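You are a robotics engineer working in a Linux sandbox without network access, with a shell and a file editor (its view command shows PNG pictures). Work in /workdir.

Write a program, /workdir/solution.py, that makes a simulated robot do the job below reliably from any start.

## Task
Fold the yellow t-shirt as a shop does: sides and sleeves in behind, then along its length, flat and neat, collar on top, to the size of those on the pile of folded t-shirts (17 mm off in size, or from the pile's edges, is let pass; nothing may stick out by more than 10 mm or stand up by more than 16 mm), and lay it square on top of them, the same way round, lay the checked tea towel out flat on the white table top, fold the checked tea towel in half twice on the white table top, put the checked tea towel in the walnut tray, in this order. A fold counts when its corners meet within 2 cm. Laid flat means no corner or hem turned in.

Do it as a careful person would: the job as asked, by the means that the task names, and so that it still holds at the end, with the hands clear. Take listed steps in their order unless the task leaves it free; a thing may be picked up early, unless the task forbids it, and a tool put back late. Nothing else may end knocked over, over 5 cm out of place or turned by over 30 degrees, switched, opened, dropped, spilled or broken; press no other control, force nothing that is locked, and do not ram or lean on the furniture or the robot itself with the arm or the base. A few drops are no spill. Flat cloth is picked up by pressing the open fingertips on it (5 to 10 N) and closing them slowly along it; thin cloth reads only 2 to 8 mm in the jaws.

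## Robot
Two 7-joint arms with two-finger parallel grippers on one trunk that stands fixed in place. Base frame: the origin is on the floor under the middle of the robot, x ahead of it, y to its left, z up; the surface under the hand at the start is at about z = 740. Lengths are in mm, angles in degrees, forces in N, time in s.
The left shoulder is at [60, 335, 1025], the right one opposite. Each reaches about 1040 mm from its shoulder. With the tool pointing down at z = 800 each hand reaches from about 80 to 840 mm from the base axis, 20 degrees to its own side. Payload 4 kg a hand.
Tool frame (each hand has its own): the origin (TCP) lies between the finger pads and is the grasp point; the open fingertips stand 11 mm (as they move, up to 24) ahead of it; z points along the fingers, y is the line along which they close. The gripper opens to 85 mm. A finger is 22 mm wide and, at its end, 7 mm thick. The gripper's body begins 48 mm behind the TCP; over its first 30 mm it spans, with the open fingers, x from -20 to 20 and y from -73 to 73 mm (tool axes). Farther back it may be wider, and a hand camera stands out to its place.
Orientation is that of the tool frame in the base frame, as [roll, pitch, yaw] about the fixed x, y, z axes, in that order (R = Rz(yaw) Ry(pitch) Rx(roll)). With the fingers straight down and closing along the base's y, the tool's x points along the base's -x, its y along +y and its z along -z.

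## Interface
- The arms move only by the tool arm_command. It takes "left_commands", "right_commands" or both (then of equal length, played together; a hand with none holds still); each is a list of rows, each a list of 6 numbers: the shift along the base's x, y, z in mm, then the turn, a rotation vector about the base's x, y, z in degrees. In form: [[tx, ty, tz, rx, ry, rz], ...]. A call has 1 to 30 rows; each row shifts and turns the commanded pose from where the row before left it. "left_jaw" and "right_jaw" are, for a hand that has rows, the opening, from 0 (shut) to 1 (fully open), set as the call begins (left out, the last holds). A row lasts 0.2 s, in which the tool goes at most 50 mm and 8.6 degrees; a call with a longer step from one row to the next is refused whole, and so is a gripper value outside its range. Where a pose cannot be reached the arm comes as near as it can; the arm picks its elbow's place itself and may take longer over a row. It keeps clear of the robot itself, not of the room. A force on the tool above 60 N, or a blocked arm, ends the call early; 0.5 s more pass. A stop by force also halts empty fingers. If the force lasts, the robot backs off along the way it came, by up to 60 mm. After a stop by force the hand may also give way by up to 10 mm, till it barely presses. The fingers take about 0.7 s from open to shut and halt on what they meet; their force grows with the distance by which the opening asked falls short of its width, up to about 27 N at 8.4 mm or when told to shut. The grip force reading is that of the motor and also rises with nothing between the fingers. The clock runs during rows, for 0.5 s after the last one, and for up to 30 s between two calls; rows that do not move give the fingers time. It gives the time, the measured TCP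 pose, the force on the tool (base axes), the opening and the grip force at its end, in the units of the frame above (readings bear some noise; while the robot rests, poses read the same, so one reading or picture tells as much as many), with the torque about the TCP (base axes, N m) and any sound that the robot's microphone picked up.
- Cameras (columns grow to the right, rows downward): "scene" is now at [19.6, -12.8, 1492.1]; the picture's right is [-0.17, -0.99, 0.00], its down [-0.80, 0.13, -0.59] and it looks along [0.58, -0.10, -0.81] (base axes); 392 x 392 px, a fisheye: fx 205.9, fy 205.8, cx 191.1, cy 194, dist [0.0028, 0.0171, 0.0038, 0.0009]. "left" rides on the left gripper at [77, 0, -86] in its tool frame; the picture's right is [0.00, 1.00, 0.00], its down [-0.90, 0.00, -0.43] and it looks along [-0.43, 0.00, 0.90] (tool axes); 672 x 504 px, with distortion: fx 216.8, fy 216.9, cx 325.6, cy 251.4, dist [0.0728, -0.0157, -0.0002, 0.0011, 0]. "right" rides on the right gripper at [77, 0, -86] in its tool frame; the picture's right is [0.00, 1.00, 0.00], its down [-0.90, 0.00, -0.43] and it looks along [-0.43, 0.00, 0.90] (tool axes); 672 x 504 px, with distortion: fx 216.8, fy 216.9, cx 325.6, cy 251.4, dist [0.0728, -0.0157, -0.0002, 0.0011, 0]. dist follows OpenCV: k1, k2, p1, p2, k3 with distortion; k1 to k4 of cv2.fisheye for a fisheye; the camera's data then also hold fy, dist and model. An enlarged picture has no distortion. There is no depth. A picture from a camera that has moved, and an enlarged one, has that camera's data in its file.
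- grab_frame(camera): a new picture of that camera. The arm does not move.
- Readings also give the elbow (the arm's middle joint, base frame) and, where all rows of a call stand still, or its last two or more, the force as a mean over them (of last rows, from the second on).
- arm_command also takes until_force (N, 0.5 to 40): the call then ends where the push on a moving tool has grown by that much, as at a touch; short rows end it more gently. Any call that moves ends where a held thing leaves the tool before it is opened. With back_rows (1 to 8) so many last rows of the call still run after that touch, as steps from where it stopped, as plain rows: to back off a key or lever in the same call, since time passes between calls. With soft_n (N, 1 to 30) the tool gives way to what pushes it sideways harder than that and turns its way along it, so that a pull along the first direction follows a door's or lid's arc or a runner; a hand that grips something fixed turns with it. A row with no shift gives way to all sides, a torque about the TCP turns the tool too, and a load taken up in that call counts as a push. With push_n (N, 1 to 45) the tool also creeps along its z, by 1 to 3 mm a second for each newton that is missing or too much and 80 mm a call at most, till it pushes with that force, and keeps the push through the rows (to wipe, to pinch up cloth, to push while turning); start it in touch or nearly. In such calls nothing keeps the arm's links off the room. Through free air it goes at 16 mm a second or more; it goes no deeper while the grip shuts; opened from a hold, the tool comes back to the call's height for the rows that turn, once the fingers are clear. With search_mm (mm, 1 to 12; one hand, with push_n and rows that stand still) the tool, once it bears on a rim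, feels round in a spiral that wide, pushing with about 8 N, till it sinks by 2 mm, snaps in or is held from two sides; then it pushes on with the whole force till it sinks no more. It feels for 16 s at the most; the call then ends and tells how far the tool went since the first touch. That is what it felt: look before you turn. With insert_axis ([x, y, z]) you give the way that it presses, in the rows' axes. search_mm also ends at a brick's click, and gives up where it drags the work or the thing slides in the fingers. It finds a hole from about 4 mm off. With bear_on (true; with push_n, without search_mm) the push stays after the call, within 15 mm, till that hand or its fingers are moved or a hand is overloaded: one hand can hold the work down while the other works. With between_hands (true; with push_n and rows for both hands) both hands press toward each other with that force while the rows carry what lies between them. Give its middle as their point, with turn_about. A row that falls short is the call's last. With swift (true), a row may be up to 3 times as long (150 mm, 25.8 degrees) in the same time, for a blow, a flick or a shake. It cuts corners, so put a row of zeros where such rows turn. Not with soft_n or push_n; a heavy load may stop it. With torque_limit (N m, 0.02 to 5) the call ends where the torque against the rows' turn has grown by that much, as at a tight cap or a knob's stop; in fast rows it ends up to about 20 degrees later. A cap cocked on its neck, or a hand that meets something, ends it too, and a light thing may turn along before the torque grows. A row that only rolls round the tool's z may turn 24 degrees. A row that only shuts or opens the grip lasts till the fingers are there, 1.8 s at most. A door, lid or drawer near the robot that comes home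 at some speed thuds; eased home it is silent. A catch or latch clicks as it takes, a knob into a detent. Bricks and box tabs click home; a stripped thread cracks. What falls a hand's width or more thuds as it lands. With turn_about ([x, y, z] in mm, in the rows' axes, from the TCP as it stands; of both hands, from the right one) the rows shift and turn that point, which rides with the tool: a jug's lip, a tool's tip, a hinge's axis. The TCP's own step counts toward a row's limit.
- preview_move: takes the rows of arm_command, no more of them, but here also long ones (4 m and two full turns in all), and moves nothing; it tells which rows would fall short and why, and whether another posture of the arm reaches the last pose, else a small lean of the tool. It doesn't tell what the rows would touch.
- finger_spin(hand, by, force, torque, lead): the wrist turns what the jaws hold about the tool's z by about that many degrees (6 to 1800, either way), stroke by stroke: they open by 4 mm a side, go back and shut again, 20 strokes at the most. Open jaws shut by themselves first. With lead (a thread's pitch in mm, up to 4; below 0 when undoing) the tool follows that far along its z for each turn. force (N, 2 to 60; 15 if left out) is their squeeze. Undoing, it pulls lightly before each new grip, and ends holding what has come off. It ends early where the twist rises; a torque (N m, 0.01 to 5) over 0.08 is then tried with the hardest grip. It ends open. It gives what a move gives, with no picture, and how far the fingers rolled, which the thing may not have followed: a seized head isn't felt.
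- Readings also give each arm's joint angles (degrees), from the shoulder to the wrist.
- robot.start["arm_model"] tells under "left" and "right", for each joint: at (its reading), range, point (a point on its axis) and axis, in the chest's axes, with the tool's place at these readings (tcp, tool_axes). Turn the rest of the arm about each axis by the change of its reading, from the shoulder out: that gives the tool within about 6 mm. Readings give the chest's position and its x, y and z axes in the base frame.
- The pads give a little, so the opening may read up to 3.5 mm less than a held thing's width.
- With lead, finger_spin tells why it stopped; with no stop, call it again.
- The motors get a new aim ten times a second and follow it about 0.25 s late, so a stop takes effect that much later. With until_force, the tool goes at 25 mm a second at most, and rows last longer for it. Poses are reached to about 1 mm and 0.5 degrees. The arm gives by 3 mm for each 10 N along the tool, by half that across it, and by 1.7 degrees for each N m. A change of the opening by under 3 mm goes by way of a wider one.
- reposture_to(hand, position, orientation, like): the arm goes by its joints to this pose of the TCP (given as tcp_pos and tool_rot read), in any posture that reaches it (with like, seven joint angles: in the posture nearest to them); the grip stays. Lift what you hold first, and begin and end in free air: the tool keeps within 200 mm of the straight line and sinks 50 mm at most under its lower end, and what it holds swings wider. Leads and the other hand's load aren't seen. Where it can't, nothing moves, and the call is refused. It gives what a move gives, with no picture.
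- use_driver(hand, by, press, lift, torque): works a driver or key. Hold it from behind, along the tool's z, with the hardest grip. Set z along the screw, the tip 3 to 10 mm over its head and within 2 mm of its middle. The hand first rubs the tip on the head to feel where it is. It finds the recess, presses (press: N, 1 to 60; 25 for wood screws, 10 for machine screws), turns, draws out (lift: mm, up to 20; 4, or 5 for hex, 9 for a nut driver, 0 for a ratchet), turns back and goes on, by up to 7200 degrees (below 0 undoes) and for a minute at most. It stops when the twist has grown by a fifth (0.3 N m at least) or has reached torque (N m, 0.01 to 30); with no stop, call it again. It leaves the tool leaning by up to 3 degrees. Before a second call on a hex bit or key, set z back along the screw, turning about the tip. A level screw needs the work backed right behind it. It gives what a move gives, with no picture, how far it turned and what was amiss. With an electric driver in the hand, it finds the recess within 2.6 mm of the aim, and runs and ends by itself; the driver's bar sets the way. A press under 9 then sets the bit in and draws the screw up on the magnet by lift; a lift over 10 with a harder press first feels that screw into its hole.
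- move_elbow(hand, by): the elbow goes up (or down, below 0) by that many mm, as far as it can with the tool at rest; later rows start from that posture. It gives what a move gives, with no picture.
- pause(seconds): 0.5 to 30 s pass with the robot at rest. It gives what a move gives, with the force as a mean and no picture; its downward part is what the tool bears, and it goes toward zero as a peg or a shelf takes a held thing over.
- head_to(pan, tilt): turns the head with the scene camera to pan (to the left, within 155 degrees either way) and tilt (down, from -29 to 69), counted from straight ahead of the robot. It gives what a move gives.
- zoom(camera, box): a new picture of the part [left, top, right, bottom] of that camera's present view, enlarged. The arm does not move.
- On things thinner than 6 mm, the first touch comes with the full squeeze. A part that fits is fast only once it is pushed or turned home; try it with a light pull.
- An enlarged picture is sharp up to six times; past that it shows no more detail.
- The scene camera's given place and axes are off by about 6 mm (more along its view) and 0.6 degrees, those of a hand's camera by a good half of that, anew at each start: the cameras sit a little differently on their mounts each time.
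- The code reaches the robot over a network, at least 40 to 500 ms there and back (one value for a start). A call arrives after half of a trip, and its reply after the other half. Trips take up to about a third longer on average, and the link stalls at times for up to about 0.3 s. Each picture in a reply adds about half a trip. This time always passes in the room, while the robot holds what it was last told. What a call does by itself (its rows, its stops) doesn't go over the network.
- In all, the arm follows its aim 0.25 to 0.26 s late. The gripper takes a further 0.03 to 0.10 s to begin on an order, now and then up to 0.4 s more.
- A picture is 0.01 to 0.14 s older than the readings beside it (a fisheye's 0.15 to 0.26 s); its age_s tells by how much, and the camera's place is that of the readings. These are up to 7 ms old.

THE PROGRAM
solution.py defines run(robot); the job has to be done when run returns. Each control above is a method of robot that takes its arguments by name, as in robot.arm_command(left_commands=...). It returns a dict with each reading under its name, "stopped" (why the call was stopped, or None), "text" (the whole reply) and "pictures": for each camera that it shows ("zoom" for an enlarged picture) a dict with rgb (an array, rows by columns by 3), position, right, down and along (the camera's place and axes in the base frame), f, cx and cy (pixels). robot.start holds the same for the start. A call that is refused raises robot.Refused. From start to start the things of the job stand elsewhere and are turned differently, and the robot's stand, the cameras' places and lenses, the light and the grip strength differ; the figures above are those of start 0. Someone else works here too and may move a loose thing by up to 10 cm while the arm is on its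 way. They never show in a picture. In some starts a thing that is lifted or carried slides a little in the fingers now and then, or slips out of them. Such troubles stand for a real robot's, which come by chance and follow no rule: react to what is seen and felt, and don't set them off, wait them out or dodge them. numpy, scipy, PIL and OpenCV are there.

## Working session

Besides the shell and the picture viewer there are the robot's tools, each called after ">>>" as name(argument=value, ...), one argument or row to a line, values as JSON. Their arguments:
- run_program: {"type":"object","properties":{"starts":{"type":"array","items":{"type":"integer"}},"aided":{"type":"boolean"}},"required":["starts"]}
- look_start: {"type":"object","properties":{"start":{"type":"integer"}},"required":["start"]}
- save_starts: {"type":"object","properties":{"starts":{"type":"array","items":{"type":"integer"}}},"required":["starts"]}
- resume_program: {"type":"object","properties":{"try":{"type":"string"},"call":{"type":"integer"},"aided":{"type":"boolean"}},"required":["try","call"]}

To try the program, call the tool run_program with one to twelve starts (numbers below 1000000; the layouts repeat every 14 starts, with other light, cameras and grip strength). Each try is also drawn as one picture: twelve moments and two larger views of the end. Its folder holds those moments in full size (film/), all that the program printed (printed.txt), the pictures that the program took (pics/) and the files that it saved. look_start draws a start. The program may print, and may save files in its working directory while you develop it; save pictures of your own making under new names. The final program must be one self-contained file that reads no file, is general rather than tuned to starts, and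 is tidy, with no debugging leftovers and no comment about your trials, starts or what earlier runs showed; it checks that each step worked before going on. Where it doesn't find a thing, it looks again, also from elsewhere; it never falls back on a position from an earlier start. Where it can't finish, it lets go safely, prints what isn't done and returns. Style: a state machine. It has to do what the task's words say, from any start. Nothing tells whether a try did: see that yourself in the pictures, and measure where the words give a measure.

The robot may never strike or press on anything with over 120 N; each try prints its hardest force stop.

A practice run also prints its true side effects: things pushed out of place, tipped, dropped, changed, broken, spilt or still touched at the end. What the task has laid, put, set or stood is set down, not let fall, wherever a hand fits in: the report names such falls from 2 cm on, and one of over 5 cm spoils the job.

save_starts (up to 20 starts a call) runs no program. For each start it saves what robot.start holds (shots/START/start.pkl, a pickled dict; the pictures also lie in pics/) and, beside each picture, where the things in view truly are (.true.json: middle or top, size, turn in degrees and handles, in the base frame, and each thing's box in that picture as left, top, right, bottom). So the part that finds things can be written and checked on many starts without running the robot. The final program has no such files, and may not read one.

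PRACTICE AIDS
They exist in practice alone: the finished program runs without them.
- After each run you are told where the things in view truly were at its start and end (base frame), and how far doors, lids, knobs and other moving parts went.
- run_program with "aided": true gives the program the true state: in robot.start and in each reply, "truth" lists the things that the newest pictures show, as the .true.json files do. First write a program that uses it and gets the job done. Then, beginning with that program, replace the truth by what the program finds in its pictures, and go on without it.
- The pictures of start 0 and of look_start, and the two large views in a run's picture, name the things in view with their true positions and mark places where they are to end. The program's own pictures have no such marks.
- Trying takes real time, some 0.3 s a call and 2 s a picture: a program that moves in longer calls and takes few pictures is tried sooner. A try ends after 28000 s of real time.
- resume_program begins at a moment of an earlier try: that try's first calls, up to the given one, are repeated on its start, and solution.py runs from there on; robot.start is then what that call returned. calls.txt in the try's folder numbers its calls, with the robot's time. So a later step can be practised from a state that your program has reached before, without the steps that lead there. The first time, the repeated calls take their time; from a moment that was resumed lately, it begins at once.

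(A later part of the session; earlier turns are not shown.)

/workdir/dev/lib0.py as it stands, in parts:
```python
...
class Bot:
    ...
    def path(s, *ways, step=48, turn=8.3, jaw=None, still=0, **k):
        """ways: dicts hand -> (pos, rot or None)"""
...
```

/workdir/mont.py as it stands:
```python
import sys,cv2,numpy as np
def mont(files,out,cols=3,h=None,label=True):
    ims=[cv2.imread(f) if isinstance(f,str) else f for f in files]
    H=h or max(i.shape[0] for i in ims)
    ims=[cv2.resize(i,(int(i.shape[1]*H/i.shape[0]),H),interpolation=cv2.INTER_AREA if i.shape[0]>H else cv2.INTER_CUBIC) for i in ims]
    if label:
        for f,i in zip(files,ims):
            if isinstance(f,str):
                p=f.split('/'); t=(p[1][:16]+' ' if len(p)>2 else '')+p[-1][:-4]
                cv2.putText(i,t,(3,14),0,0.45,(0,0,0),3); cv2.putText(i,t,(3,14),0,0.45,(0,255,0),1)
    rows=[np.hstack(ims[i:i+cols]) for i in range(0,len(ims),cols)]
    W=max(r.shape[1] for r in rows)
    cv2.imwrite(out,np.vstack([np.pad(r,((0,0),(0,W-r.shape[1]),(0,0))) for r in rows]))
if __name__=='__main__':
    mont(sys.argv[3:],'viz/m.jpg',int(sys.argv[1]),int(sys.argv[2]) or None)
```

>>> run_program(
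  starts=[0,1,2,4,5,6,13,15,17,21,25,26],
  aided=true,
)

```text
start 0: the program ran to its end; ended at 284 s after 144 calls; force stops 0; side effects: none; picture: runs/005_start0/film.png
truly, at the start (base frame, mm): yellow t-shirt middle [770.0, 341.0, 773.0], its own corners (two of the hem, then the upper outer ends) [[714.0, 265.0, 742.0], [701.0, 441.0, 745.0], [769.0, 410.0, 741.0], [772.0, 320.0, 741.0]], the middle of its top edge [790.0, 405.0, 742.0], 18% lying open; checked tea towel middle [521.0, 357.0, 759.0], its own corners [[471.0, 359.0, 741.0], [431.0, 288.0, 762.0], [631.0, 350.0, 744.0], [615.0, 474.0, 741.0]], 22% lying open; white table top top [699.0, -40.0, 740.0], turned 90.0 degrees; linen tray top [647.0, -79.0, 746.0], turned 111.0 degrees; walnut tray middle [647.0, -79.0, 755.0], turned 111.0 degrees; nylon collar middle [424.0, 635.0, 745.0], turned -90.0 degrees; long brass spacer middle [569.0, 658.0, 773.0], turned -90.0 degrees; domed nut middle [359.0, 645.0, 751.0], turned -90.0 degrees; long brass spacer middle [569.0, 708.0, 773.0], turned -90.0 degrees; grind wheel middle [424.0, 710.0, 746.0], turned -90.0 degrees; iron bridge middle [489.0, 710.0, 748.0], turned -90.0 degrees
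truly, at the end (base frame, mm): yellow t-shirt middle [641.0, 19.0, 749.0], its own corners (two of the hem, then the upper outer ends) [[418.0, -23.0, 756.0], [420.0, 43.0, 774.0], [746.0, 72.0, 756.0], [747.0, 30.0, 763.0]], the middle of its top edge [831.0, 41.0, 742.0], 45% lying open; checked tea towel middle [521.0, 357.0, 759.0], its own corners [[471.0, 359.0, 741.0], [431.0, 288.0, 762.0], [631.0, 350.0, 744.0], [615.0, 474.0, 741.0]], 22% lying open; white table top top [699.0, -40.0, 740.0], turned 90.0 degrees; linen tray top [885.0, -408.0, 746.0], turned 97.0 degrees; domed nut middle [359.0, 645.0, 751.0], turned -90.0 degrees; nylon collar middle [424.0, 635.0, 745.0], turned -90.0 degrees; thumb nut middle [359.0, 710.0, 746.0], turned -90.0 degrees; grind wheel middle [424.0, 710.0, 746.0], turned -90.0 degrees; long brass spacer middle [569.0, 658.0, 773.0], turned -90.0 degrees; folded blue t-shirt middle [603.0, -457.0, 771.0], turned 28.0 degrees; iron bridge middle [489.0, 710.0, 748.0], turned -90.0 degrees; folded green t-shirt middle [609.0, -444.0, 750.0], turned 26.0 degrees; long brass spacer middle [569.0, 708.0, 773.0], turned -90.0 degrees; thumb nut middle [359.0, 770.0, 746.0], turned -90.0 degrees; coil spring middle [424.0, 780.0, 748.0], turned -90.0 degrees; burr spindle middle [569.0, 760.0, 820.0], turned -90.0 degrees

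start 1: the program ran to its end; ended at 288 s after 138 calls; force stops 0; side effects: none; picture: runs/005_start1/film.png
truly, at the start (base frame, mm): yellow t-shirt middle [789.0, 308.0, 773.0], its own corners (two of the hem, then the upper outer ends) [[760.0, 218.0, 742.0], [692.0, 381.0, 745.0], [766.0, 373.0, 741.0], [798.0, 288.0, 741.0]], the middle of its top edge [788.0, 375.0, 742.0], 18% lying open; checked tea towel middle [507.0, 318.0, 759.0], its own corners [[465.0, 317.0, 741.0], [415.0, 255.0, 761.0], [617.0, 293.0, 741.0], [547.0, 455.0, 741.0]], 21% lying open; white table top top [699.0, -40.0, 740.0], turned 90.0 degrees; linen tray top [789.0, -297.0, 746.0], turned -3.0 degrees; long brass spacer middle [569.0, 658.0, 773.0], turned -90.0 degrees; nylon collar middle [424.0, 635.0, 745.0], turned -90.0 degrees; long brass spacer middle [569.0, 708.0, 773.0], turned -90.0 degrees; domed nut middle [359.0, 645.0, 751.0], turned -90.0 degrees; pin block middle [569.0, 710.0, 752.0], turned -90.0 degrees; iron bridge middle [489.0, 710.0, 748.0], turned -90.0 degrees; burr spindle middle [569.0, 760.0, 820.0], turned -90.0 degrees; grind wheel middle [424.0, 710.0, 746.0], turned -90.0 degrees
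truly, at the end (base frame, mm): yellow t-shirt middle [457.0, -16.0, 755.0], its own corners (two of the hem, then the upper outer ends) [[407.0, -34.0, 747.0], [417.0, 33.0, 756.0], [433.0, 49.0, 754.0], [433.0, -85.0, 751.0]], the middle of its top edge [350.0, -8.0, 742.0], 25% lying open; checked tea towel middle [507.0, 318.0, 759.0], its own corners [[465.0, 317.0, 741.0], [415.0, 255.0, 761.0], [617.0, 293.0, 741.0], [547.0, 455.0, 741.0]], 21% lying open; white table top top [699.0, -40.0, 740.0], turned 90.0 degrees; linen tray top [783.0, -366.0, 746.0], turned -3.0 degrees; folded blue t-shirt middle [478.0, -412.0, 771.0], turned 4.0 degrees; folded green t-shirt middle [483.0, -399.0, 750.0], turned 1.0 degrees
<run_path>.Setback: a hand fell short of its path

start 2: the program ran to its end; ended at 217 s after 140 calls; force stops 0; side effects: none; picture: runs/005_start2/film.png
truly, at the start (base frame, mm): yellow t-shirt middle [799.0, 521.0, 773.0], its own corners (two of the hem, then the upper outer ends) [[773.0, 430.0, 742.0], [699.0, 591.0, 745.0], [774.0, 585.0, 741.0], [808.0, 502.0, 741.0]], the middle of its top edge [796.0, 588.0, 742.0], 18% lying open; checked tea towel middle [511.0, 478.0, 761.0], its own corners [[471.0, 524.0, 741.0], [406.0, 459.0, 750.0], [619.0, 474.0, 741.0], [613.0, 565.0, 741.0]], 20% lying open; white table top top [699.0, 110.0, 740.0], turned 90.0 degrees; linen tray top [693.0, 42.0, 746.0], turned -161.0 degrees; walnut tray middle [693.0, 42.0, 755.0], turned -161.0 degrees
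truly, at the end (base frame, mm): yellow t-shirt middle [510.0, 65.0, 753.0], its own corners (two of the hem, then the upper outer ends) [[444.0, -141.0, 750.0], [672.0, 36.0, 742.0], [575.0, 89.0, 766.0], [608.0, 130.0, 755.0]], the middle of its top edge [453.0, 54.0, 773.0], 36% lying open; checked tea towel middle [511.0, 478.0, 761.0], its own corners [[471.0, 524.0, 741.0], [406.0, 459.0, 750.0], [619.0, 474.0, 741.0], [613.0, 565.0, 741.0]], 20% lying open; white table top top [699.0, 110.0, 740.0], turned 90.0 degrees; linen tray top [860.0, -274.0, 746.0], turned -85.0 degrees; nylon collar middle [424.0, 785.0, 745.0], turned -90.0 degrees; domed nut middle [359.0, 795.0, 751.0], turned -90.0 degrees; folded blue t-shirt middle [585.0, -280.0, 771.0], turned 14.0 degrees; folded green t-shirt middle [583.0, -266.0, 750.0], turned 11.0 degrees; long brass spacer middle [569.0, 808.0, 773.0], turned -90.0 degrees; thumb nut middle [359.0, 860.0, 746.0], turned -90.0 degrees; grind wheel middle [424.0, 860.0, 746.0], turned -90.0 degrees; iron bridge middle [489.0, 860.0, 748.0], turned -90.0 degrees; long brass spacer middle [569.0, 858.0, 773.0], turned -90.0 degrees

start 4: the program ran to its end; ended at 253 s after 152 calls; force stops 0; side effects: none; picture: runs/005_start4/film.png
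truly, at the start (base frame, mm): yellow t-shirt middle [786.0, 136.0, 773.0], its own corners (two of the hem, then the upper outer ends) [[733.0, 57.0, 742.0], [713.0, 233.0, 745.0], [782.0, 204.0, 741.0], [788.0, 114.0, 741.0]], the middle of its top edge [803.0, 201.0, 742.0], 18% lying open; checked tea towel middle [478.0, 133.0, 760.0], its own corners [[434.0, 178.0, 741.0], [358.0, 125.0, 756.0], [552.0, 71.0, 741.0], [599.0, 195.0, 741.0]], 21% lying open; white table top top [699.0, -190.0, 740.0], turned 90.0 degrees; linen tray top [726.0, -250.0, 746.0], turned -151.0 degrees; long brass spacer middle [569.0, 508.0, 773.0], turned -90.0 degrees; nylon collar middle [424.0, 485.0, 745.0], turned -90.0 degrees; domed nut middle [359.0, 495.0, 751.0], turned -90.0 degrees; long brass spacer middle [569.0, 558.0, 773.0], turned -90.0 degrees; burr spindle middle [569.0, 610.0, 820.0], turned -90.0 degrees; iron bridge middle [489.0, 560.0, 748.0], turned -90.0 degrees; pin block middle [569.0, 560.0, 752.0], turned -90.0 degrees; grind wheel middle [424.0, 560.0, 746.0], turned -90.0 degrees
truly, at the end (base frame, mm): yellow t-shirt middle [633.0, -15.0, 750.0], its own corners (two of the hem, then the upper outer ends) [[421.0, -45.0, 769.0], [420.0, 57.0, 769.0], [729.0, 16.0, 755.0], [748.0, -66.0, 758.0]], the middle of its top edge [825.0, 13.0, 742.0], 45% lying open; checked tea towel middle [476.0, 277.0, 757.0], its own corners [[417.0, 266.0, 741.0], [360.0, 197.0, 758.0], [525.0, 234.0, 741.0], [608.0, 339.0, 741.0]], 21% lying open; white table top top [699.0, -190.0, 740.0], turned 90.0 degrees; linen tray top [724.0, -369.0, 746.0], turned 179.0 degrees; domed nut middle [359.0, 495.0, 751.0], turned -90.0 degrees; thumb nut middle [359.0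, 560.0, 746.0], turned -90.0 degrees; grind wheel middle [424.0, 560.0, 746.0], turned -90.0 degrees; nylon collar middle [424.0, 485.0, 745.0], turned -90.0 degrees; thumb nut middle [359.0, 620.0, 746.0], turned -90.0 degrees; coil spring middle [424.0, 630.0, 748.0], turned -90.0 degrees; iron bridge middle [489.0, 560.0, 748.0], turned -90.0 degrees; folded blue t-shirt middle [535.0, -590.0, 771.0], turned 15.0 degrees; burr spindle middle [569.0, 610.0, 820.0], turned -90.0 degrees; long brass spacer middle [569.0, 508.0, 773.0], turned -90.0 degrees; long brass spacer middle [569.0, 558.0, 773.0], turned -90.0 degrees; folded green t-shirt middle [533.0, -577.0, 750.0], turned 12.0 degrees

start 5: the program ran to its end; ended at 232 s after 139 calls; force stops 0; side effects: none; picture: runs/005_start5/film.png
truly, at the start (base frame, mm): yellow t-shirt middle [809.0, 328.0, 773.0], its own corners (two of the hem, then the upper outer ends) [[732.0, 273.0, 742.0], [773.0, 444.0, 745.0], [828.0, 394.0, 741.0], [804.0, 307.0, 741.0]], the middle of its top edge [848.0, 383.0, 742.0], 18% lying open; checked tea towel middle [486.0, 344.0, 762.0], its own corners [[451.0, 363.0, 741.0], [388.0, 308.0, 766.0], [594.0, 322.0, 741.0], [571.0, 429.0, 741.0]], 19% lying open; white table top top [699.0, -40.0, 740.0], turned 90.0 degrees; linen tray top [580.0, -39.0, 746.0], turned -69.0 degrees; walnut tray middle [580.0, -39.0, 755.0], turned -69.0 degrees; nylon collar middle [424.0, 635.0, 745.0], turned -90.0 degrees; domed nut middle [359.0, 645.0, 751.0], turned -90.0 degrees
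truly, at the end (base frame, mm): yellow t-shirt middle [627.0, 20.0, 751.0], its own corners (two of the hem, then the upper outer ends) [[417.0, -38.0, 750.0], [418.0, 41.0, 761.0], [733.0, 87.0, 757.0], [743.0, 1.0, 757.0]], the middle of its top edge [811.0, 55.0, 744.0], 38% lying open; checked tea towel middle [486.0, 344.0, 762.0], its own corners [[451.0, 363.0, 741.0], [388.0, 308.0, 766.0], [594.0, 322.0, 741.0], [571.0, 429.0, 741.0]], 19% lying open; white table top top [699.0, -40.0, 740.0], turned 90.0 degrees; linen tray top [845.0, -394.0, 746.0], turned -98.0 degrees; domed nut middle [359.0, 645.0, 751.0], turned -90.0 degrees; nylon collar middle [424.0, 635.0, 745.0], turned -90.0 degrees; thumb nut middle [359.0, 710.0, 746.0], turned -90.0 degrees; grind wheel middle [424.0, 710.0, 746.0], turned -90.0 degrees; long brass spacer middle [569.0, 658.0, 773.0], turned -90.0 degrees; iron bridge middle [489.0, 710.0, 748.0], turned -90.0 degrees; folded blue t-shirt middle [581.0, -371.0, 771.0], turned -2.0 degrees; long brass spacer middle [569.0, 708.0, 773.0], turned -90.0 degrees; thumb nut middle [359.0, 770.0, 746.0], turned -90.0 degrees; coil spring middle [424.0, 780.0, 748.0], turned -90.0 degrees; burr spindle middle [569.0, 760.0, 820.0], turned -90.0 degrees; folded green t-shirt middle [592.0, -361.0, 750.0], turned -5.0 degrees

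start 6: the program ran to its end; ended at 243 s after 148 calls; force stops 0; side effects: none; picture: runs/005_start6/film.png
truly, at the start (base frame, mm): yellow t-shirt middle [794.0, 323.0, 773.0], its own corners (two of the hem, then the upper outer ends) [[740.0, 244.0, 742.0], [721.0, 420.0, 745.0], [789.0, 391.0, 741.0], [796.0, 301.0, 741.0]], the middle of its top edge [811.0, 388.0, 742.0], 18% lying open; checked tea towel middle [484.0, 241.0, 759.0], its own corners [[447.0, 248.0, 741.0], [401.0, 181.0, 762.0], [587.0, 233.0, 741.0], [574.0, 331.0, 741.0]], 20% lying open; white table top top [699.0, -90.0, 740.0], turned 90.0 degrees; linen tray top [738.0, -183.0, 746.0], turned 23.0 degrees; long brass spacer middle [569.0, 608.0, 773.0], turned -90.0 degrees; nylon collar middle [424.0, 585.0, 745.0], turned -90.0 degrees; domed nut middle [359.0, 595.0, 751.0], turned -90.0 degrees; long brass spacer middle [569.0, 658.0, 773.0], turned -90.0 degrees; iron bridge middle [489.0, 660.0, 748.0], turned -90.0 degrees; burr spindle middle [569.0, 710.0, 820.0], turned -90.0 degrees; pin block middle [569.0, 660.0, 752.0], turned -90.0 degrees; grind wheel middle [424.0, 660.0, 746.0], turned -90.0 degrees; walnut tray middle [738.0, -183.0, 755.0], turned 23.0 degrees
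truly, at the end (base frame, mm): yellow t-shirt middle [633.0, 21.0, 751.0], its own corners (two of the hem, then the upper outer ends) [[431.0, -46.0, 764.0], [426.0, 52.0, 754.0], [706.0, 49.0, 749.0], [768.0, 7.0, 765.0]], the middle of its top edge [816.0, 55.0, 742.0], 36% lying open; checked tea towel middle [488.0, 280.0, 757.0], its own corners [[445.0, 248.0, 741.0], [403.0, 178.0, 761.0], [588.0, 248.0, 741.0], [582.0, 371.0, 741.0]], 24% lying open; white table top top [699.0, -90.0, 740.0], turned 90.0 degrees; linen tray top [845.0, -372.0, 746.0], turned -8.0 degrees; domed nut middle [359.0, 595.0, 751.0], turned -90.0 degrees; nylon collar middle [424.0, 585.0, 745.0], turned -90.0 degrees; folded blue t-shirt middle [523.0, -525.0, 771.0], turned -13.0 degrees; thumb nut middle [359.0, 660.0, 746.0], turned -90.0 degrees; folded green t-shirt middle [535.0, -517.0, 750.0], turned -16.0 degrees; grind wheel middle [424.0, 660.0, 746.0], turned -90.0 degrees; long brass spacer middle [569.0, 608.0, 773.0], turned -90.0 degrees; iron bridge middle [489.0, 660.0, 748.0], turned -90.0 degrees; thumb nut middle [359.0, 720.0, 746.0], turned -90.0 degrees; long brass spacer middle [569.0, 658.0, 773.0], turned -90.0 degrees; coil spring middle [424.0, 730.0, 748.0], turned -90.0 degrees; burr spindle middle [569.0, 710.0, 820.0], turned -90.0 degrees

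start 13: the program ran to its end; ended at 231 s after 147 calls; force stops 0; side effects: none; picture: runs/005_start13/film.png
truly, at the start (base frame, mm): yellow t-shirt middle [793.0, 504.0, 773.0], its own corners (two of the hem, then the upper outer ends) [[744.0, 423.0, 742.0], [715.0, 597.0, 745.0], [786.0, 572.0, 741.0], [797.0, 483.0, 741.0]], the middle of its top edge [808.0, 570.0, 742.0], 18% lying open; checked tea towel middle [517.0, 422.0, 762.0], its own corners [[471.0, 445.0, 741.0], [419.0, 394.0, 769.0], [626.0, 414.0, 741.0], [596.0, 528.0, 742.0]], 20% lying open; white table top top [699.0, 110.0, 740.0], turned 90.0 degrees; linen tray top [640.0, 115.0, 746.0], turned -35.0 degrees; walnut tray middle [640.0, 115.0, 755.0], turned -35.0 degrees
truly, at the end (base frame, mm): yellow t-shirt middle [638.0, 75.0, 750.0], its own corners (two of the hem, then the upper outer ends) [[421.0, 60.0, 768.0], [437.0, 121.0, 763.0], [738.0, 117.0, 754.0], [743.0, 30.0, 754.0]], the middle of its top edge [829.0, 89.0, 742.0], 41% lying open; checked tea towel middle [517.0, 422.0, 762.0], its own corners [[471.0, 445.0, 741.0], [419.0, 394.0, 769.0], [626.0, 414.0, 741.0], [596.0, 528.0, 742.0]], 20% lying open; white table top top [699.0, 110.0, 740.0], turned 90.0 degrees; linen tray top [848.0, -269.0, 746.0], turned 4.0 degrees; folded blue t-shirt middle [573.0, -301.0, 771.0], turned 3.0 degrees; nylon collar middle [424.0, 785.0, 745.0], turned -90.0 degrees; domed nut middle [359.0, 795.0, 751.0], turned -90.0 degrees; folded green t-shirt middle [579.0, -289.0, 750.0], turned 0.0 degrees; long brass spacer middle [569.0, 808.0, 773.0], turned -90.0 degrees; thumb nut middle [359.0, 860.0, 746.0], turned -90.0 degrees; grind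 wheel middle [424.0, 860.0, 746.0], turned -90.0 degrees; iron bridge middle [489.0, 860.0, 748.0], turned -90.0 degrees; long brass spacer middle [569.0, 858.0, 773.0], turned -90.0 degrees

start 15: the program ran to its end; ended at 496 s after 279 calls; force stops 0; side effects: none; picture: runs/005_start15/film.png
truly, at the start (base frame, mm): yellow t-shirt middle [789.0, 308.0, 773.0], its own corners (two of the hem, then the upper outer ends) [[760.0, 218.0, 742.0], [692.0, 381.0, 745.0], [766.0, 373.0, 741.0], [798.0, 288.0, 741.0]], the middle of its top edge [788.0, 375.0, 742.0], 18% lying open; checked tea towel middle [507.0, 318.0, 759.0], its own corners [[465.0, 317.0, 741.0], [415.0, 255.0, 761.0], [617.0, 293.0, 741.0], [547.0, 455.0, 741.0]], 21% lying open; white table top top [699.0, -40.0, 740.0], turned 90.0 degrees; linen tray top [789.0, -297.0, 746.0], turned -3.0 degrees; long brass spacer middle [569.0, 658.0, 773.0], turned -90.0 degrees; nylon collar middle [424.0, 635.0, 745.0], turned -90.0 degrees; domed nut middle [359.0, 645.0, 751.0], turned -90.0 degrees; long brass spacer middle [569.0, 708.0, 773.0], turned -90.0 degrees; iron bridge middle [489.0, 710.0, 748.0], turned -90.0 degrees; grind wheel middle [424.0, 710.0, 746.0], turned -90.0 degrees; burr spindle middle [569.0, 760.0, 820.0], turned -90.0 degrees; pin block middle [569.0, 710.0, 752.0], turned -90.0 degrees; thumb nut middle [359.0, 710.0, 746.0], turned -90.0 degrees
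truly, at the end (base frame, mm): yellow t-shirt middle [789.0, 308.0, 773.0], its own corners (two of the hem, then the upper outer ends) [[759.0, 218.0, 742.0], [692.0, 381.0, 745.0], [766.0, 373.0, 741.0], [798.0, 288.0, 741.0]], the middle of its top edge [788.0, 375.0, 742.0], 18% lying open; checked tea towel middle [645.0, -66.0, 750.0], its own corners [[868.0, -108.0, 741.0], [735.0, -54.0, 741.0], [408.0, -103.0, 741.0], [529.0, -92.0, 741.0]], 34% lying open; white table top top [699.0, -40.0, 740.0], turned 90.0 degrees; linen tray top [783.0, -363.0, 746.0], turned -3.0 degrees; folded blue t-shirt middle [478.0, -412.0, 771.0], turned 4.0 degrees; domed nut middle [359.0, 645.0, 751.0], turned -90.0 degrees; nylon collar middle [424.0, 635.0, 745.0], turned -90.0 degrees; folded green t-shirt middle [483.0, -399.0, 750.0], turned 1.0 degrees; thumb nut middle [359.0, 710.0, 746.0], turned -90.0 degrees; grind wheel middle [424.0, 710.0, 746.0], turned -90.0 degrees; long brass spacer middle [569.0, 658.0, 773.0], turned -90.0 degrees; iron bridge middle [489.0, 710.0, 748.0], turned -90.0 degrees; long brass spacer middle [569.0, 708.0, 773.0], turned -90.0 degrees; thumb nut middle [359.0, 770.0, 746.0], turned -90.0 degrees; burr spindle middle [569.0, 760.0, 820.0], turned -90.0 degrees; coil spring middle [424.0, 780.0, 748.0], turned -90.0 degrees

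start 17: the program ran to its end; ended at 448 s after 261 calls; force stops 0; side effects: none; picture: runs/005_start17/film.png
truly, at the start (base frame, mm): yellow t-shirt middle [796.0, 297.0, 773.0], its own corners (two of the hem, then the upper outer ends) [[748.0, 215.0, 742.0], [717.0, 389.0, 745.0], [788.0, 365.0, 741.0], [800.0, 276.0, 741.0]], the middle of its top edge [810.0, 363.0, 742.0], 18% lying open; checked tea towel middle [495.0, 273.0, 762.0], its own corners [[462.0, 291.0, 741.0], [395.0, 240.0, 761.0], [588.0, 250.0, 741.0], [592.0, 361.0, 741.0]], 19% lying open; white table top top [699.0, -90.0, 740.0], turned 90.0 degrees; linen tray top [769.0, -449.0, 746.0], turned -178.0 degrees; nylon collar middle [424.0, 585.0, 745.0], turned -90.0 degrees; domed nut middle [359.0, 595.0, 751.0], turned -90.0 degrees; long brass spacer middle [569.0, 608.0, 773.0], turned -90.0 degrees
truly, at the end (base frame, mm): yellow t-shirt middle [796.0, 297.0, 773.0], its own corners (two of the hem, then the upper outer ends) [[748.0, 215.0, 742.0], [717.0, 389.0, 745.0], [788.0, 365.0, 741.0], [800.0, 276.0, 741.0]], the middle of its top edge [810.0, 363.0, 742.0], 18% lying open; checked tea towel middle [442.0, 44.0, 749.0], its own corners [[427.0, 297.0, 741.0], [521.0, 153.0, 743.0], [419.0, -217.0, 766.0], [550.0, -33.0, 742.0]], 37% lying open; white table top top [699.0, -90.0, 740.0], turned 90.0 degrees; linen tray top [769.0, -449.0, 746.0], turned -178.0 degrees; folded blue t-shirt middle [492.0, -458.0, 771.0], turned 4.0 degrees; domed nut middle [359.0, 595.0, 751.0], turned -90.0 degrees; nylon collar middle [424.0, 585.0, 745.0], turned -90.0 degrees; folded green t-shirt middle [497.0, -445.0, 750.0], turned 1.0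 degrees; thumb nut middle [359.0, 660.0, 746.0], turned -90.0 degrees; grind wheel middle [424.0, 660.0, 746.0], turned -90.0 degrees; long brass spacer middle [569.0, 608.0, 773.0], turned -90.0 degrees; iron bridge middle [489.0, 660.0, 748.0], turned -90.0 degrees; thumb nut middle [359.0, 720.0, 746.0], turned -90.0 degrees; long brass spacer middle [569.0, 658.0, 773.0], turned -90.0 degrees; coil spring middle [424.0, 730.0, 748.0], turned -90.0 degrees; burr spindle middle [569.0, 710.0, 820.0], turned -90.0 degrees

start 21: the program ran to its end; ended at 283 s after 152 calls; force stops 0; side effects: checked towel is still touched; picture: runs/005_start21/film.png
truly, at the start (base frame, mm): yellow t-shirt middle [778.0, 440.0, 773.0], its own corners (two of the hem, then the upper outer ends) [[727.0, 360.0, 742.0], [703.0, 535.0, 745.0], [773.0, 508.0, 741.0], [782.0, 419.0, 741.0]], the middle of its top edge [795.0, 505.0, 742.0], 19% lying open; checked tea towel middle [536.0, 351.0, 763.0], its own corners [[489.0, 358.0, 741.0], [454.0, 304.0, 774.0], [639.0, 329.0, 741.0], [611.0, 456.0, 743.0]], 20% lying open; white table top top [699.0, 10.0, 740.0], turned 90.0 degrees; linen tray top [788.0, -356.0, 746.0], turned 76.0 degrees; folded blue t-shirt middle [511.0, -268.0, 771.0], turned -2.0 degrees; folded green t-shirt middle [522.0, -258.0, 750.0], turned -5.0 degrees
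truly, at the end (base frame, mm): yellow t-shirt middle [778.0, 440.0, 773.0], its own corners (two of the hem, then the upper outer ends) [[727.0, 360.0, 742.0], [703.0, 535.0, 745.0], [773.0, 508.0, 741.0], [782.0, 419.0, 741.0]], the middle of its top edge [795.0, 505.0, 742.0], 19% lying open; checked tea towel middle [536.0, 80.0, 823.0], its own corners [[473.0, -68.0, 946.0], [540.0, 0.0, 839.0], [623.0, 230.0, 745.0], [480.0, 200.0, 745.0]], 38% lying open; white table top top [699.0, 10.0, 740.0], turned 90.0 degrees; linen tray top [788.0, -356.0, 746.0], turned 76.0 degrees; folded blue t-shirt middle [511.0, -270.0, 771.0], turned 1.0 degrees; folded green t-shirt middle [521.0, -258.0, 750.0], turned -4.0 degrees
<run_path>.Setback: a hand fell short of its path

start 25: the program ran to its end; ended at 516 s after 256 calls; force stops 0; side effects: none; picture: runs/005_start25/film.png
truly, at the start (base frame, mm): yellow t-shirt middle [773.0, 509.0, 773.0], its own corners (two of the hem, then the upper outer ends) [[725.0, 428.0, 742.0], [695.0, 602.0, 745.0], [765.0, 577.0, 741.0], [777.0, 488.0, 741.0]], the middle of its top edge [787.0, 575.0, 742.0], 18% lying open; checked tea towel middle [486.0, 433.0, 760.0], its own corners [[441.0, 463.0, 741.0], [382.0, 403.0, 765.0], [561.0, 391.0, 741.0], [590.0, 528.0, 741.0]], 23% lying open; white table top top [699.0, 110.0, 740.0], turned 90.0 degrees; linen tray top [739.0, -219.0, 746.0], turned 90.0 degrees; folded blue t-shirt middle [475.0, -215.0, 771.0], turned 2.0 degrees; folded green t-shirt middle [481.0, -204.0, 750.0], turned 0.0 degrees
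truly, at the end (base frame, mm): yellow t-shirt middle [773.0, 509.0, 773.0], its own corners (two of the hem, then the upper outer ends) [[725.0, 428.0, 742.0], [695.0, 602.0, 745.0], [765.0, 577.0, 741.0], [777.0, 488.0, 741.0]], the middle of its top edge [787.0, 575.0, 742.0], 18% lying open; checked tea towel middle [629.0, 176.0, 742.0], its own corners [[841.0, 318.0, 746.0], [841.0, 34.0, 741.0], [413.0, 40.0, 741.0], [414.0, 317.0, 741.0]], 97% lying open; white table top top [699.0, 110.0, 740.0], turned 90.0 degrees; linen tray top [739.0, -219.0, 746.0], turned 90.0 degrees; nylon collar middle [424.0, 785.0, 745.0], turned -90.0 degrees; domed nut middle [359.0, 795.0, 751.0], turned -90.0 degrees; folded blue t-shirt middle [475.0, -224.0, 771.0], turned 4.0 degrees; folded green t-shirt middle [481.0, -210.0, 750.0], turned 1.0 degrees; long brass spacer middle [569.0, 808.0, 773.0], turned -90.0 degrees; thumb nut middle [359.0, 860.0, 746.0], turned -90.0 degrees; grind wheel middle [424.0, 860.0, 746.0], turned -90.0 degrees; iron bridge middle [489.0, 860.0, 748.0], turned -90.0 degrees; long brass spacer middle [569.0, 858.0, 773.0], turned -90.0 degrees

start 26: the program ran to its end; ended at 442 s after 237 calls; force stops 0; side effects: none; picture: runs/005_start26/film.png
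truly, at the start (base frame, mm): yellow t-shirt middle [780.0, 292.0, 773.0], its own corners (two of the hem, then the upper outer ends) [[734.0, 209.0, 742.0], [698.0, 382.0, 745.0], [769.0, 360.0, 741.0], [785.0, 271.0, 741.0]], the middle of its top edge [792.0, 359.0, 742.0], 19% lying open; checked tea towel middle [497.0, 272.0, 759.0], its own corners [[451.0, 271.0, 741.0], [400.0, 203.0, 761.0], [622.0, 287.0, 741.0], [527.0, 396.0, 741.0]], 22% lying open; white table top top [699.0, -90.0, 740.0], turned 90.0 degrees; linen tray top [755.0, -424.0, 746.0], turned -100.0 degrees; long brass spacer middle [569.0, 608.0, 773.0], turned -90.0 degrees; nylon collar middle [424.0, 585.0, 745.0], turned -90.0 degrees; long brass spacer middle [569.0, 658.0, 773.0], turned -90.0 degrees; domed nut middle [359.0, 595.0, 751.0], turned -90.0 degrees; iron bridge middle [489.0, 660.0, 748.0], turned -90.0 degrees; pin block middle [569.0, 660.0, 752.0], turned -90.0 degrees; burr spindle middle [569.0, 710.0, 820.0], turned -90.0 degrees; grind wheel middle [424.0, 660.0, 746.0], turned -90.0 degrees; folded blue t-shirt middle [488.0, -487.0, 771.0], turned 3.0 degrees
truly, at the end (base frame, mm): yellow t-shirt middle [780.0, 292.0, 773.0], its own corners (two of the hem, then the upper outer ends) [[731.0, 210.0, 742.0], [698.0, 382.0, 745.0], [769.0, 360.0, 741.0], [785.0, 271.0, 741.0]], the middle of its top edge [792.0, 359.0, 742.0], 19% lying open; checked tea towel middle [561.0, -21.0, 742.0], its own corners [[413.0, 182.0, 741.0], [694.0, 186.0, 761.0], [700.0, -238.0, 741.0], [446.0, -198.0, 741.0]], 94% lying open; white table top top [699.0, -90.0, 740.0], turned 90.0 degrees; linen tray top [755.0, -424.0, 746.0], turned -100.0 degrees; folded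 blue t-shirt middle [488.0, -487.0, 771.0], turned 3.0 degrees; domed nut middle [359.0, 595.0, 751.0], turned -90.0 degrees; nylon collar middle [424.0, 585.0, 745.0], turned -90.0 degrees; folded green t-shirt middle [493.0, -475.0, 750.0], turned 1.0 degrees; thumb nut middle [359.0, 660.0, 746.0], turned -90.0 degrees; grind wheel middle [424.0, 660.0, 746.0], turned -90.0 degrees; long brass spacer middle [569.0, 608.0, 773.0], turned -90.0 degrees; iron bridge middle [489.0, 660.0, 748.0], turned -90.0 degrees; long brass spacer middle [569.0, 658.0, 773.0], turned -90.0 degrees; thumb nut middle [359.0, 720.0, 746.0], turned -90.0 degrees; coil spring middle [424.0, 730.0, 748.0], turned -90.0 degrees; burr spindle middle [569.0, 710.0, 820.0], turned -90.0 degrees
```

```bash
cd /workdir && ls runs/005_start0/v*.jpg | xargs -n1 basename | tr '\n' ' '; for s in 0 1 2 4 5 6 13; do echo; echo == $s; grep -E "SETBACK|SPAN|LENGTH|REFUSED|Traceback" runs/005_start$s/log.txt | cut -c1-150 | tr '\n' ';'; tail -40 runs/005_start$s/log.txt | grep real | tail -1 | cut -c1-60; done; python3 mont.py 4 400 runs/005_start0/v*.jpg
```

```text
v01_shirt_31.jpg v02_shirt_42.jpg v03_hang_49.jpg v04_shirt_59.jpg v05_hang_66.jpg v06_shirt_76.jpg v07_hang_83.jpg v08_shirt_93.jpg v09_top_95.jpg v10_shirt_101.jpg v11_held_107.jpg v12_shirt_116.jpg v13_held_122.jpg v14_shirt_128.jpg v15_top_130.jpg v16_shirt_141.jpg v17_top_143.jpg 
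== 0
SPAN 270;SPAN 383;SPAN 277;LENGTH 427.69528036918973;SETBACK the right hand is empty;144 arm_command real 3.2 (1301) sim 284.3 rows 13  

== 1
SPAN 266;SPAN 415;SPAN 302;LENGTH 425.05756241228374;Traceback (most recent call last):;138 arm_command real 6.3 (1378) sim 287.2 rows 11  

== 2
SPAN 332;SPAN 328;SPAN 441;SETBACK no way to reach that;LENGTH 263.82962058156454;SETBACK no way to reach that;140 arm_command real 2.5 (1289) sim 216.8 rows 12  

== 4
SPAN 272;SPAN 347;SPAN 276;LENGTH 421.98470844523405;SETBACK the right hand is empty;152 arm_command real 3.0 (1137) sim 252.4 rows 13  

== 5
SPAN 275;SPAN 416;SPAN 290;LENGTH 414.8986661317115;SETBACK the right hand is empty;139 arm_command real 3.7 (1200) sim 231.7 rows 13  

== 6
SPAN 257;SPAN 366;SPAN 279;LENGTH 410.32595373330395;SETBACK the right hand is empty;148 arm_command real 3.2 (1277) sim 243.2 rows 13  

== 13
SPAN 296;SPAN 414;SPAN 294;LENGTH 424.0940784510196;SETBACK no way to reach that;147 arm_command real 3.6 (1092) sim 231.1 rows 12  
```

View /workdir/viz/m.jpg

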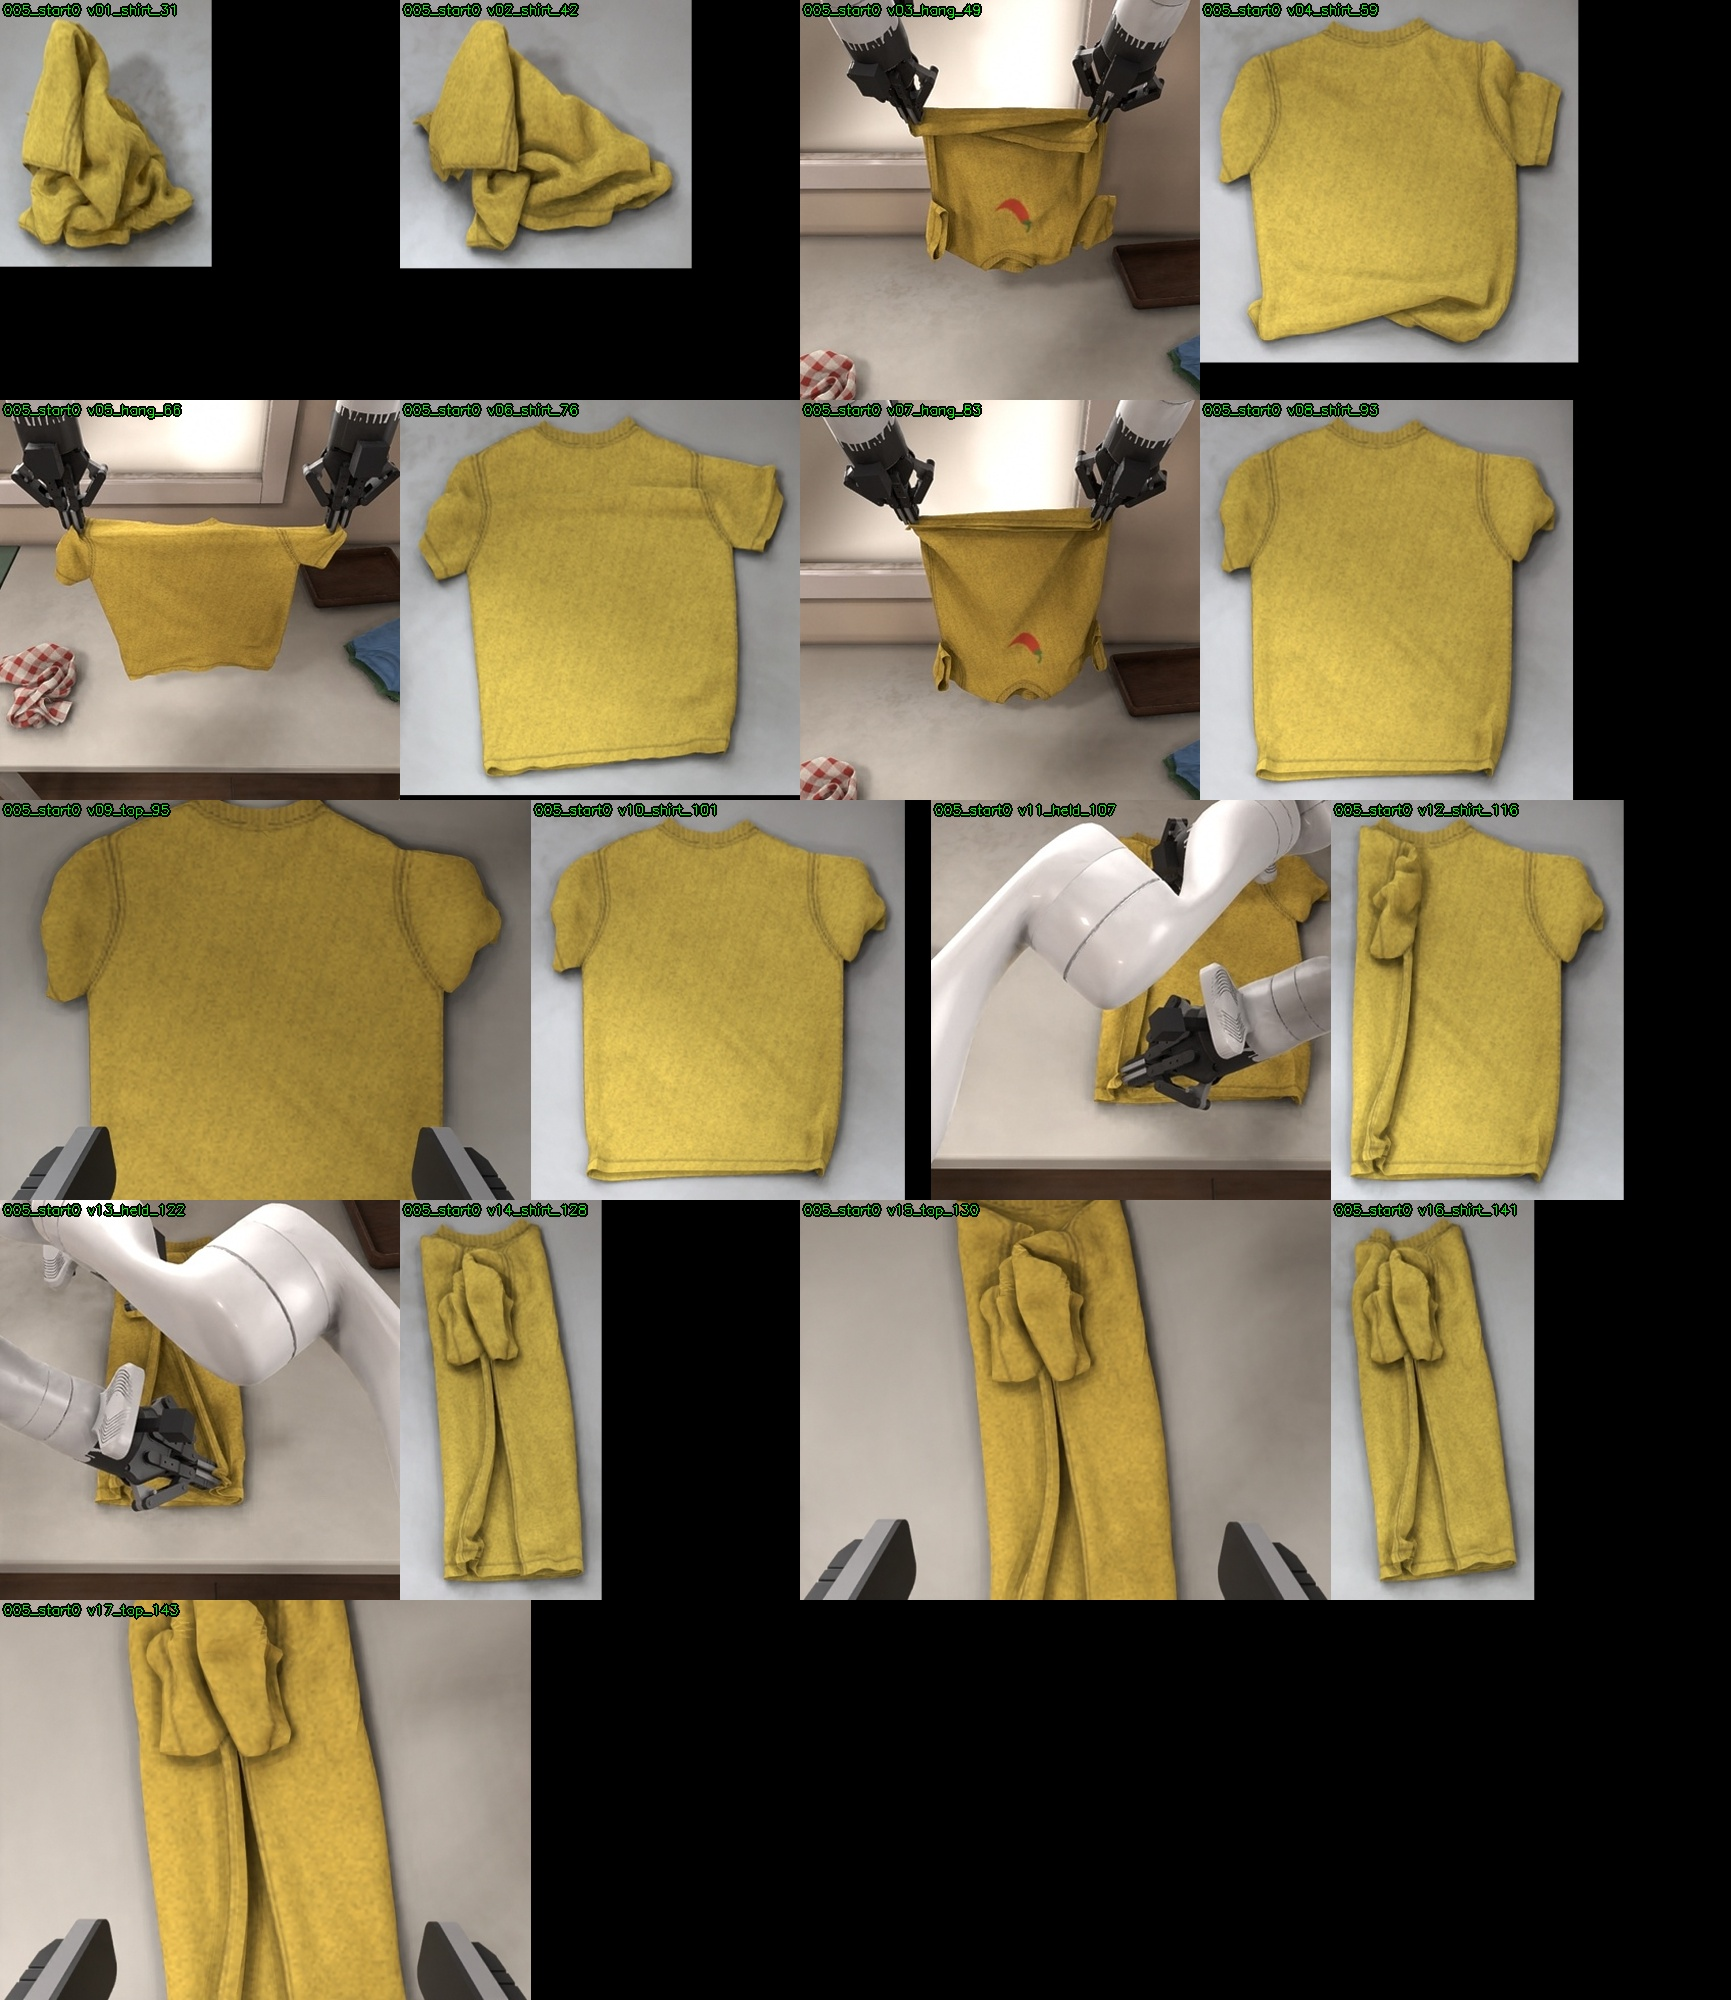

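```bash
cd /workdir
python3 - <<'EOF'
import glob,sys
sys.path.insert(0,'.')
from mont import mont
fs=[]
for s in (1,2,4,5,6,13):
    f=sorted(glob.glob(f'runs/005_start{s}/v*.jpg'))
    hang=[i for i,x in enumerate(f) if 'hang' in x]
    sh=[x for x in f[hang[-1]:] if 'shirt' in x]
    fs+=[f[i+1] for i in hang]+sh[2:5]
mont(fs,'viz/m.jpg',6,300)
EOF
```

```text
(no output)
```

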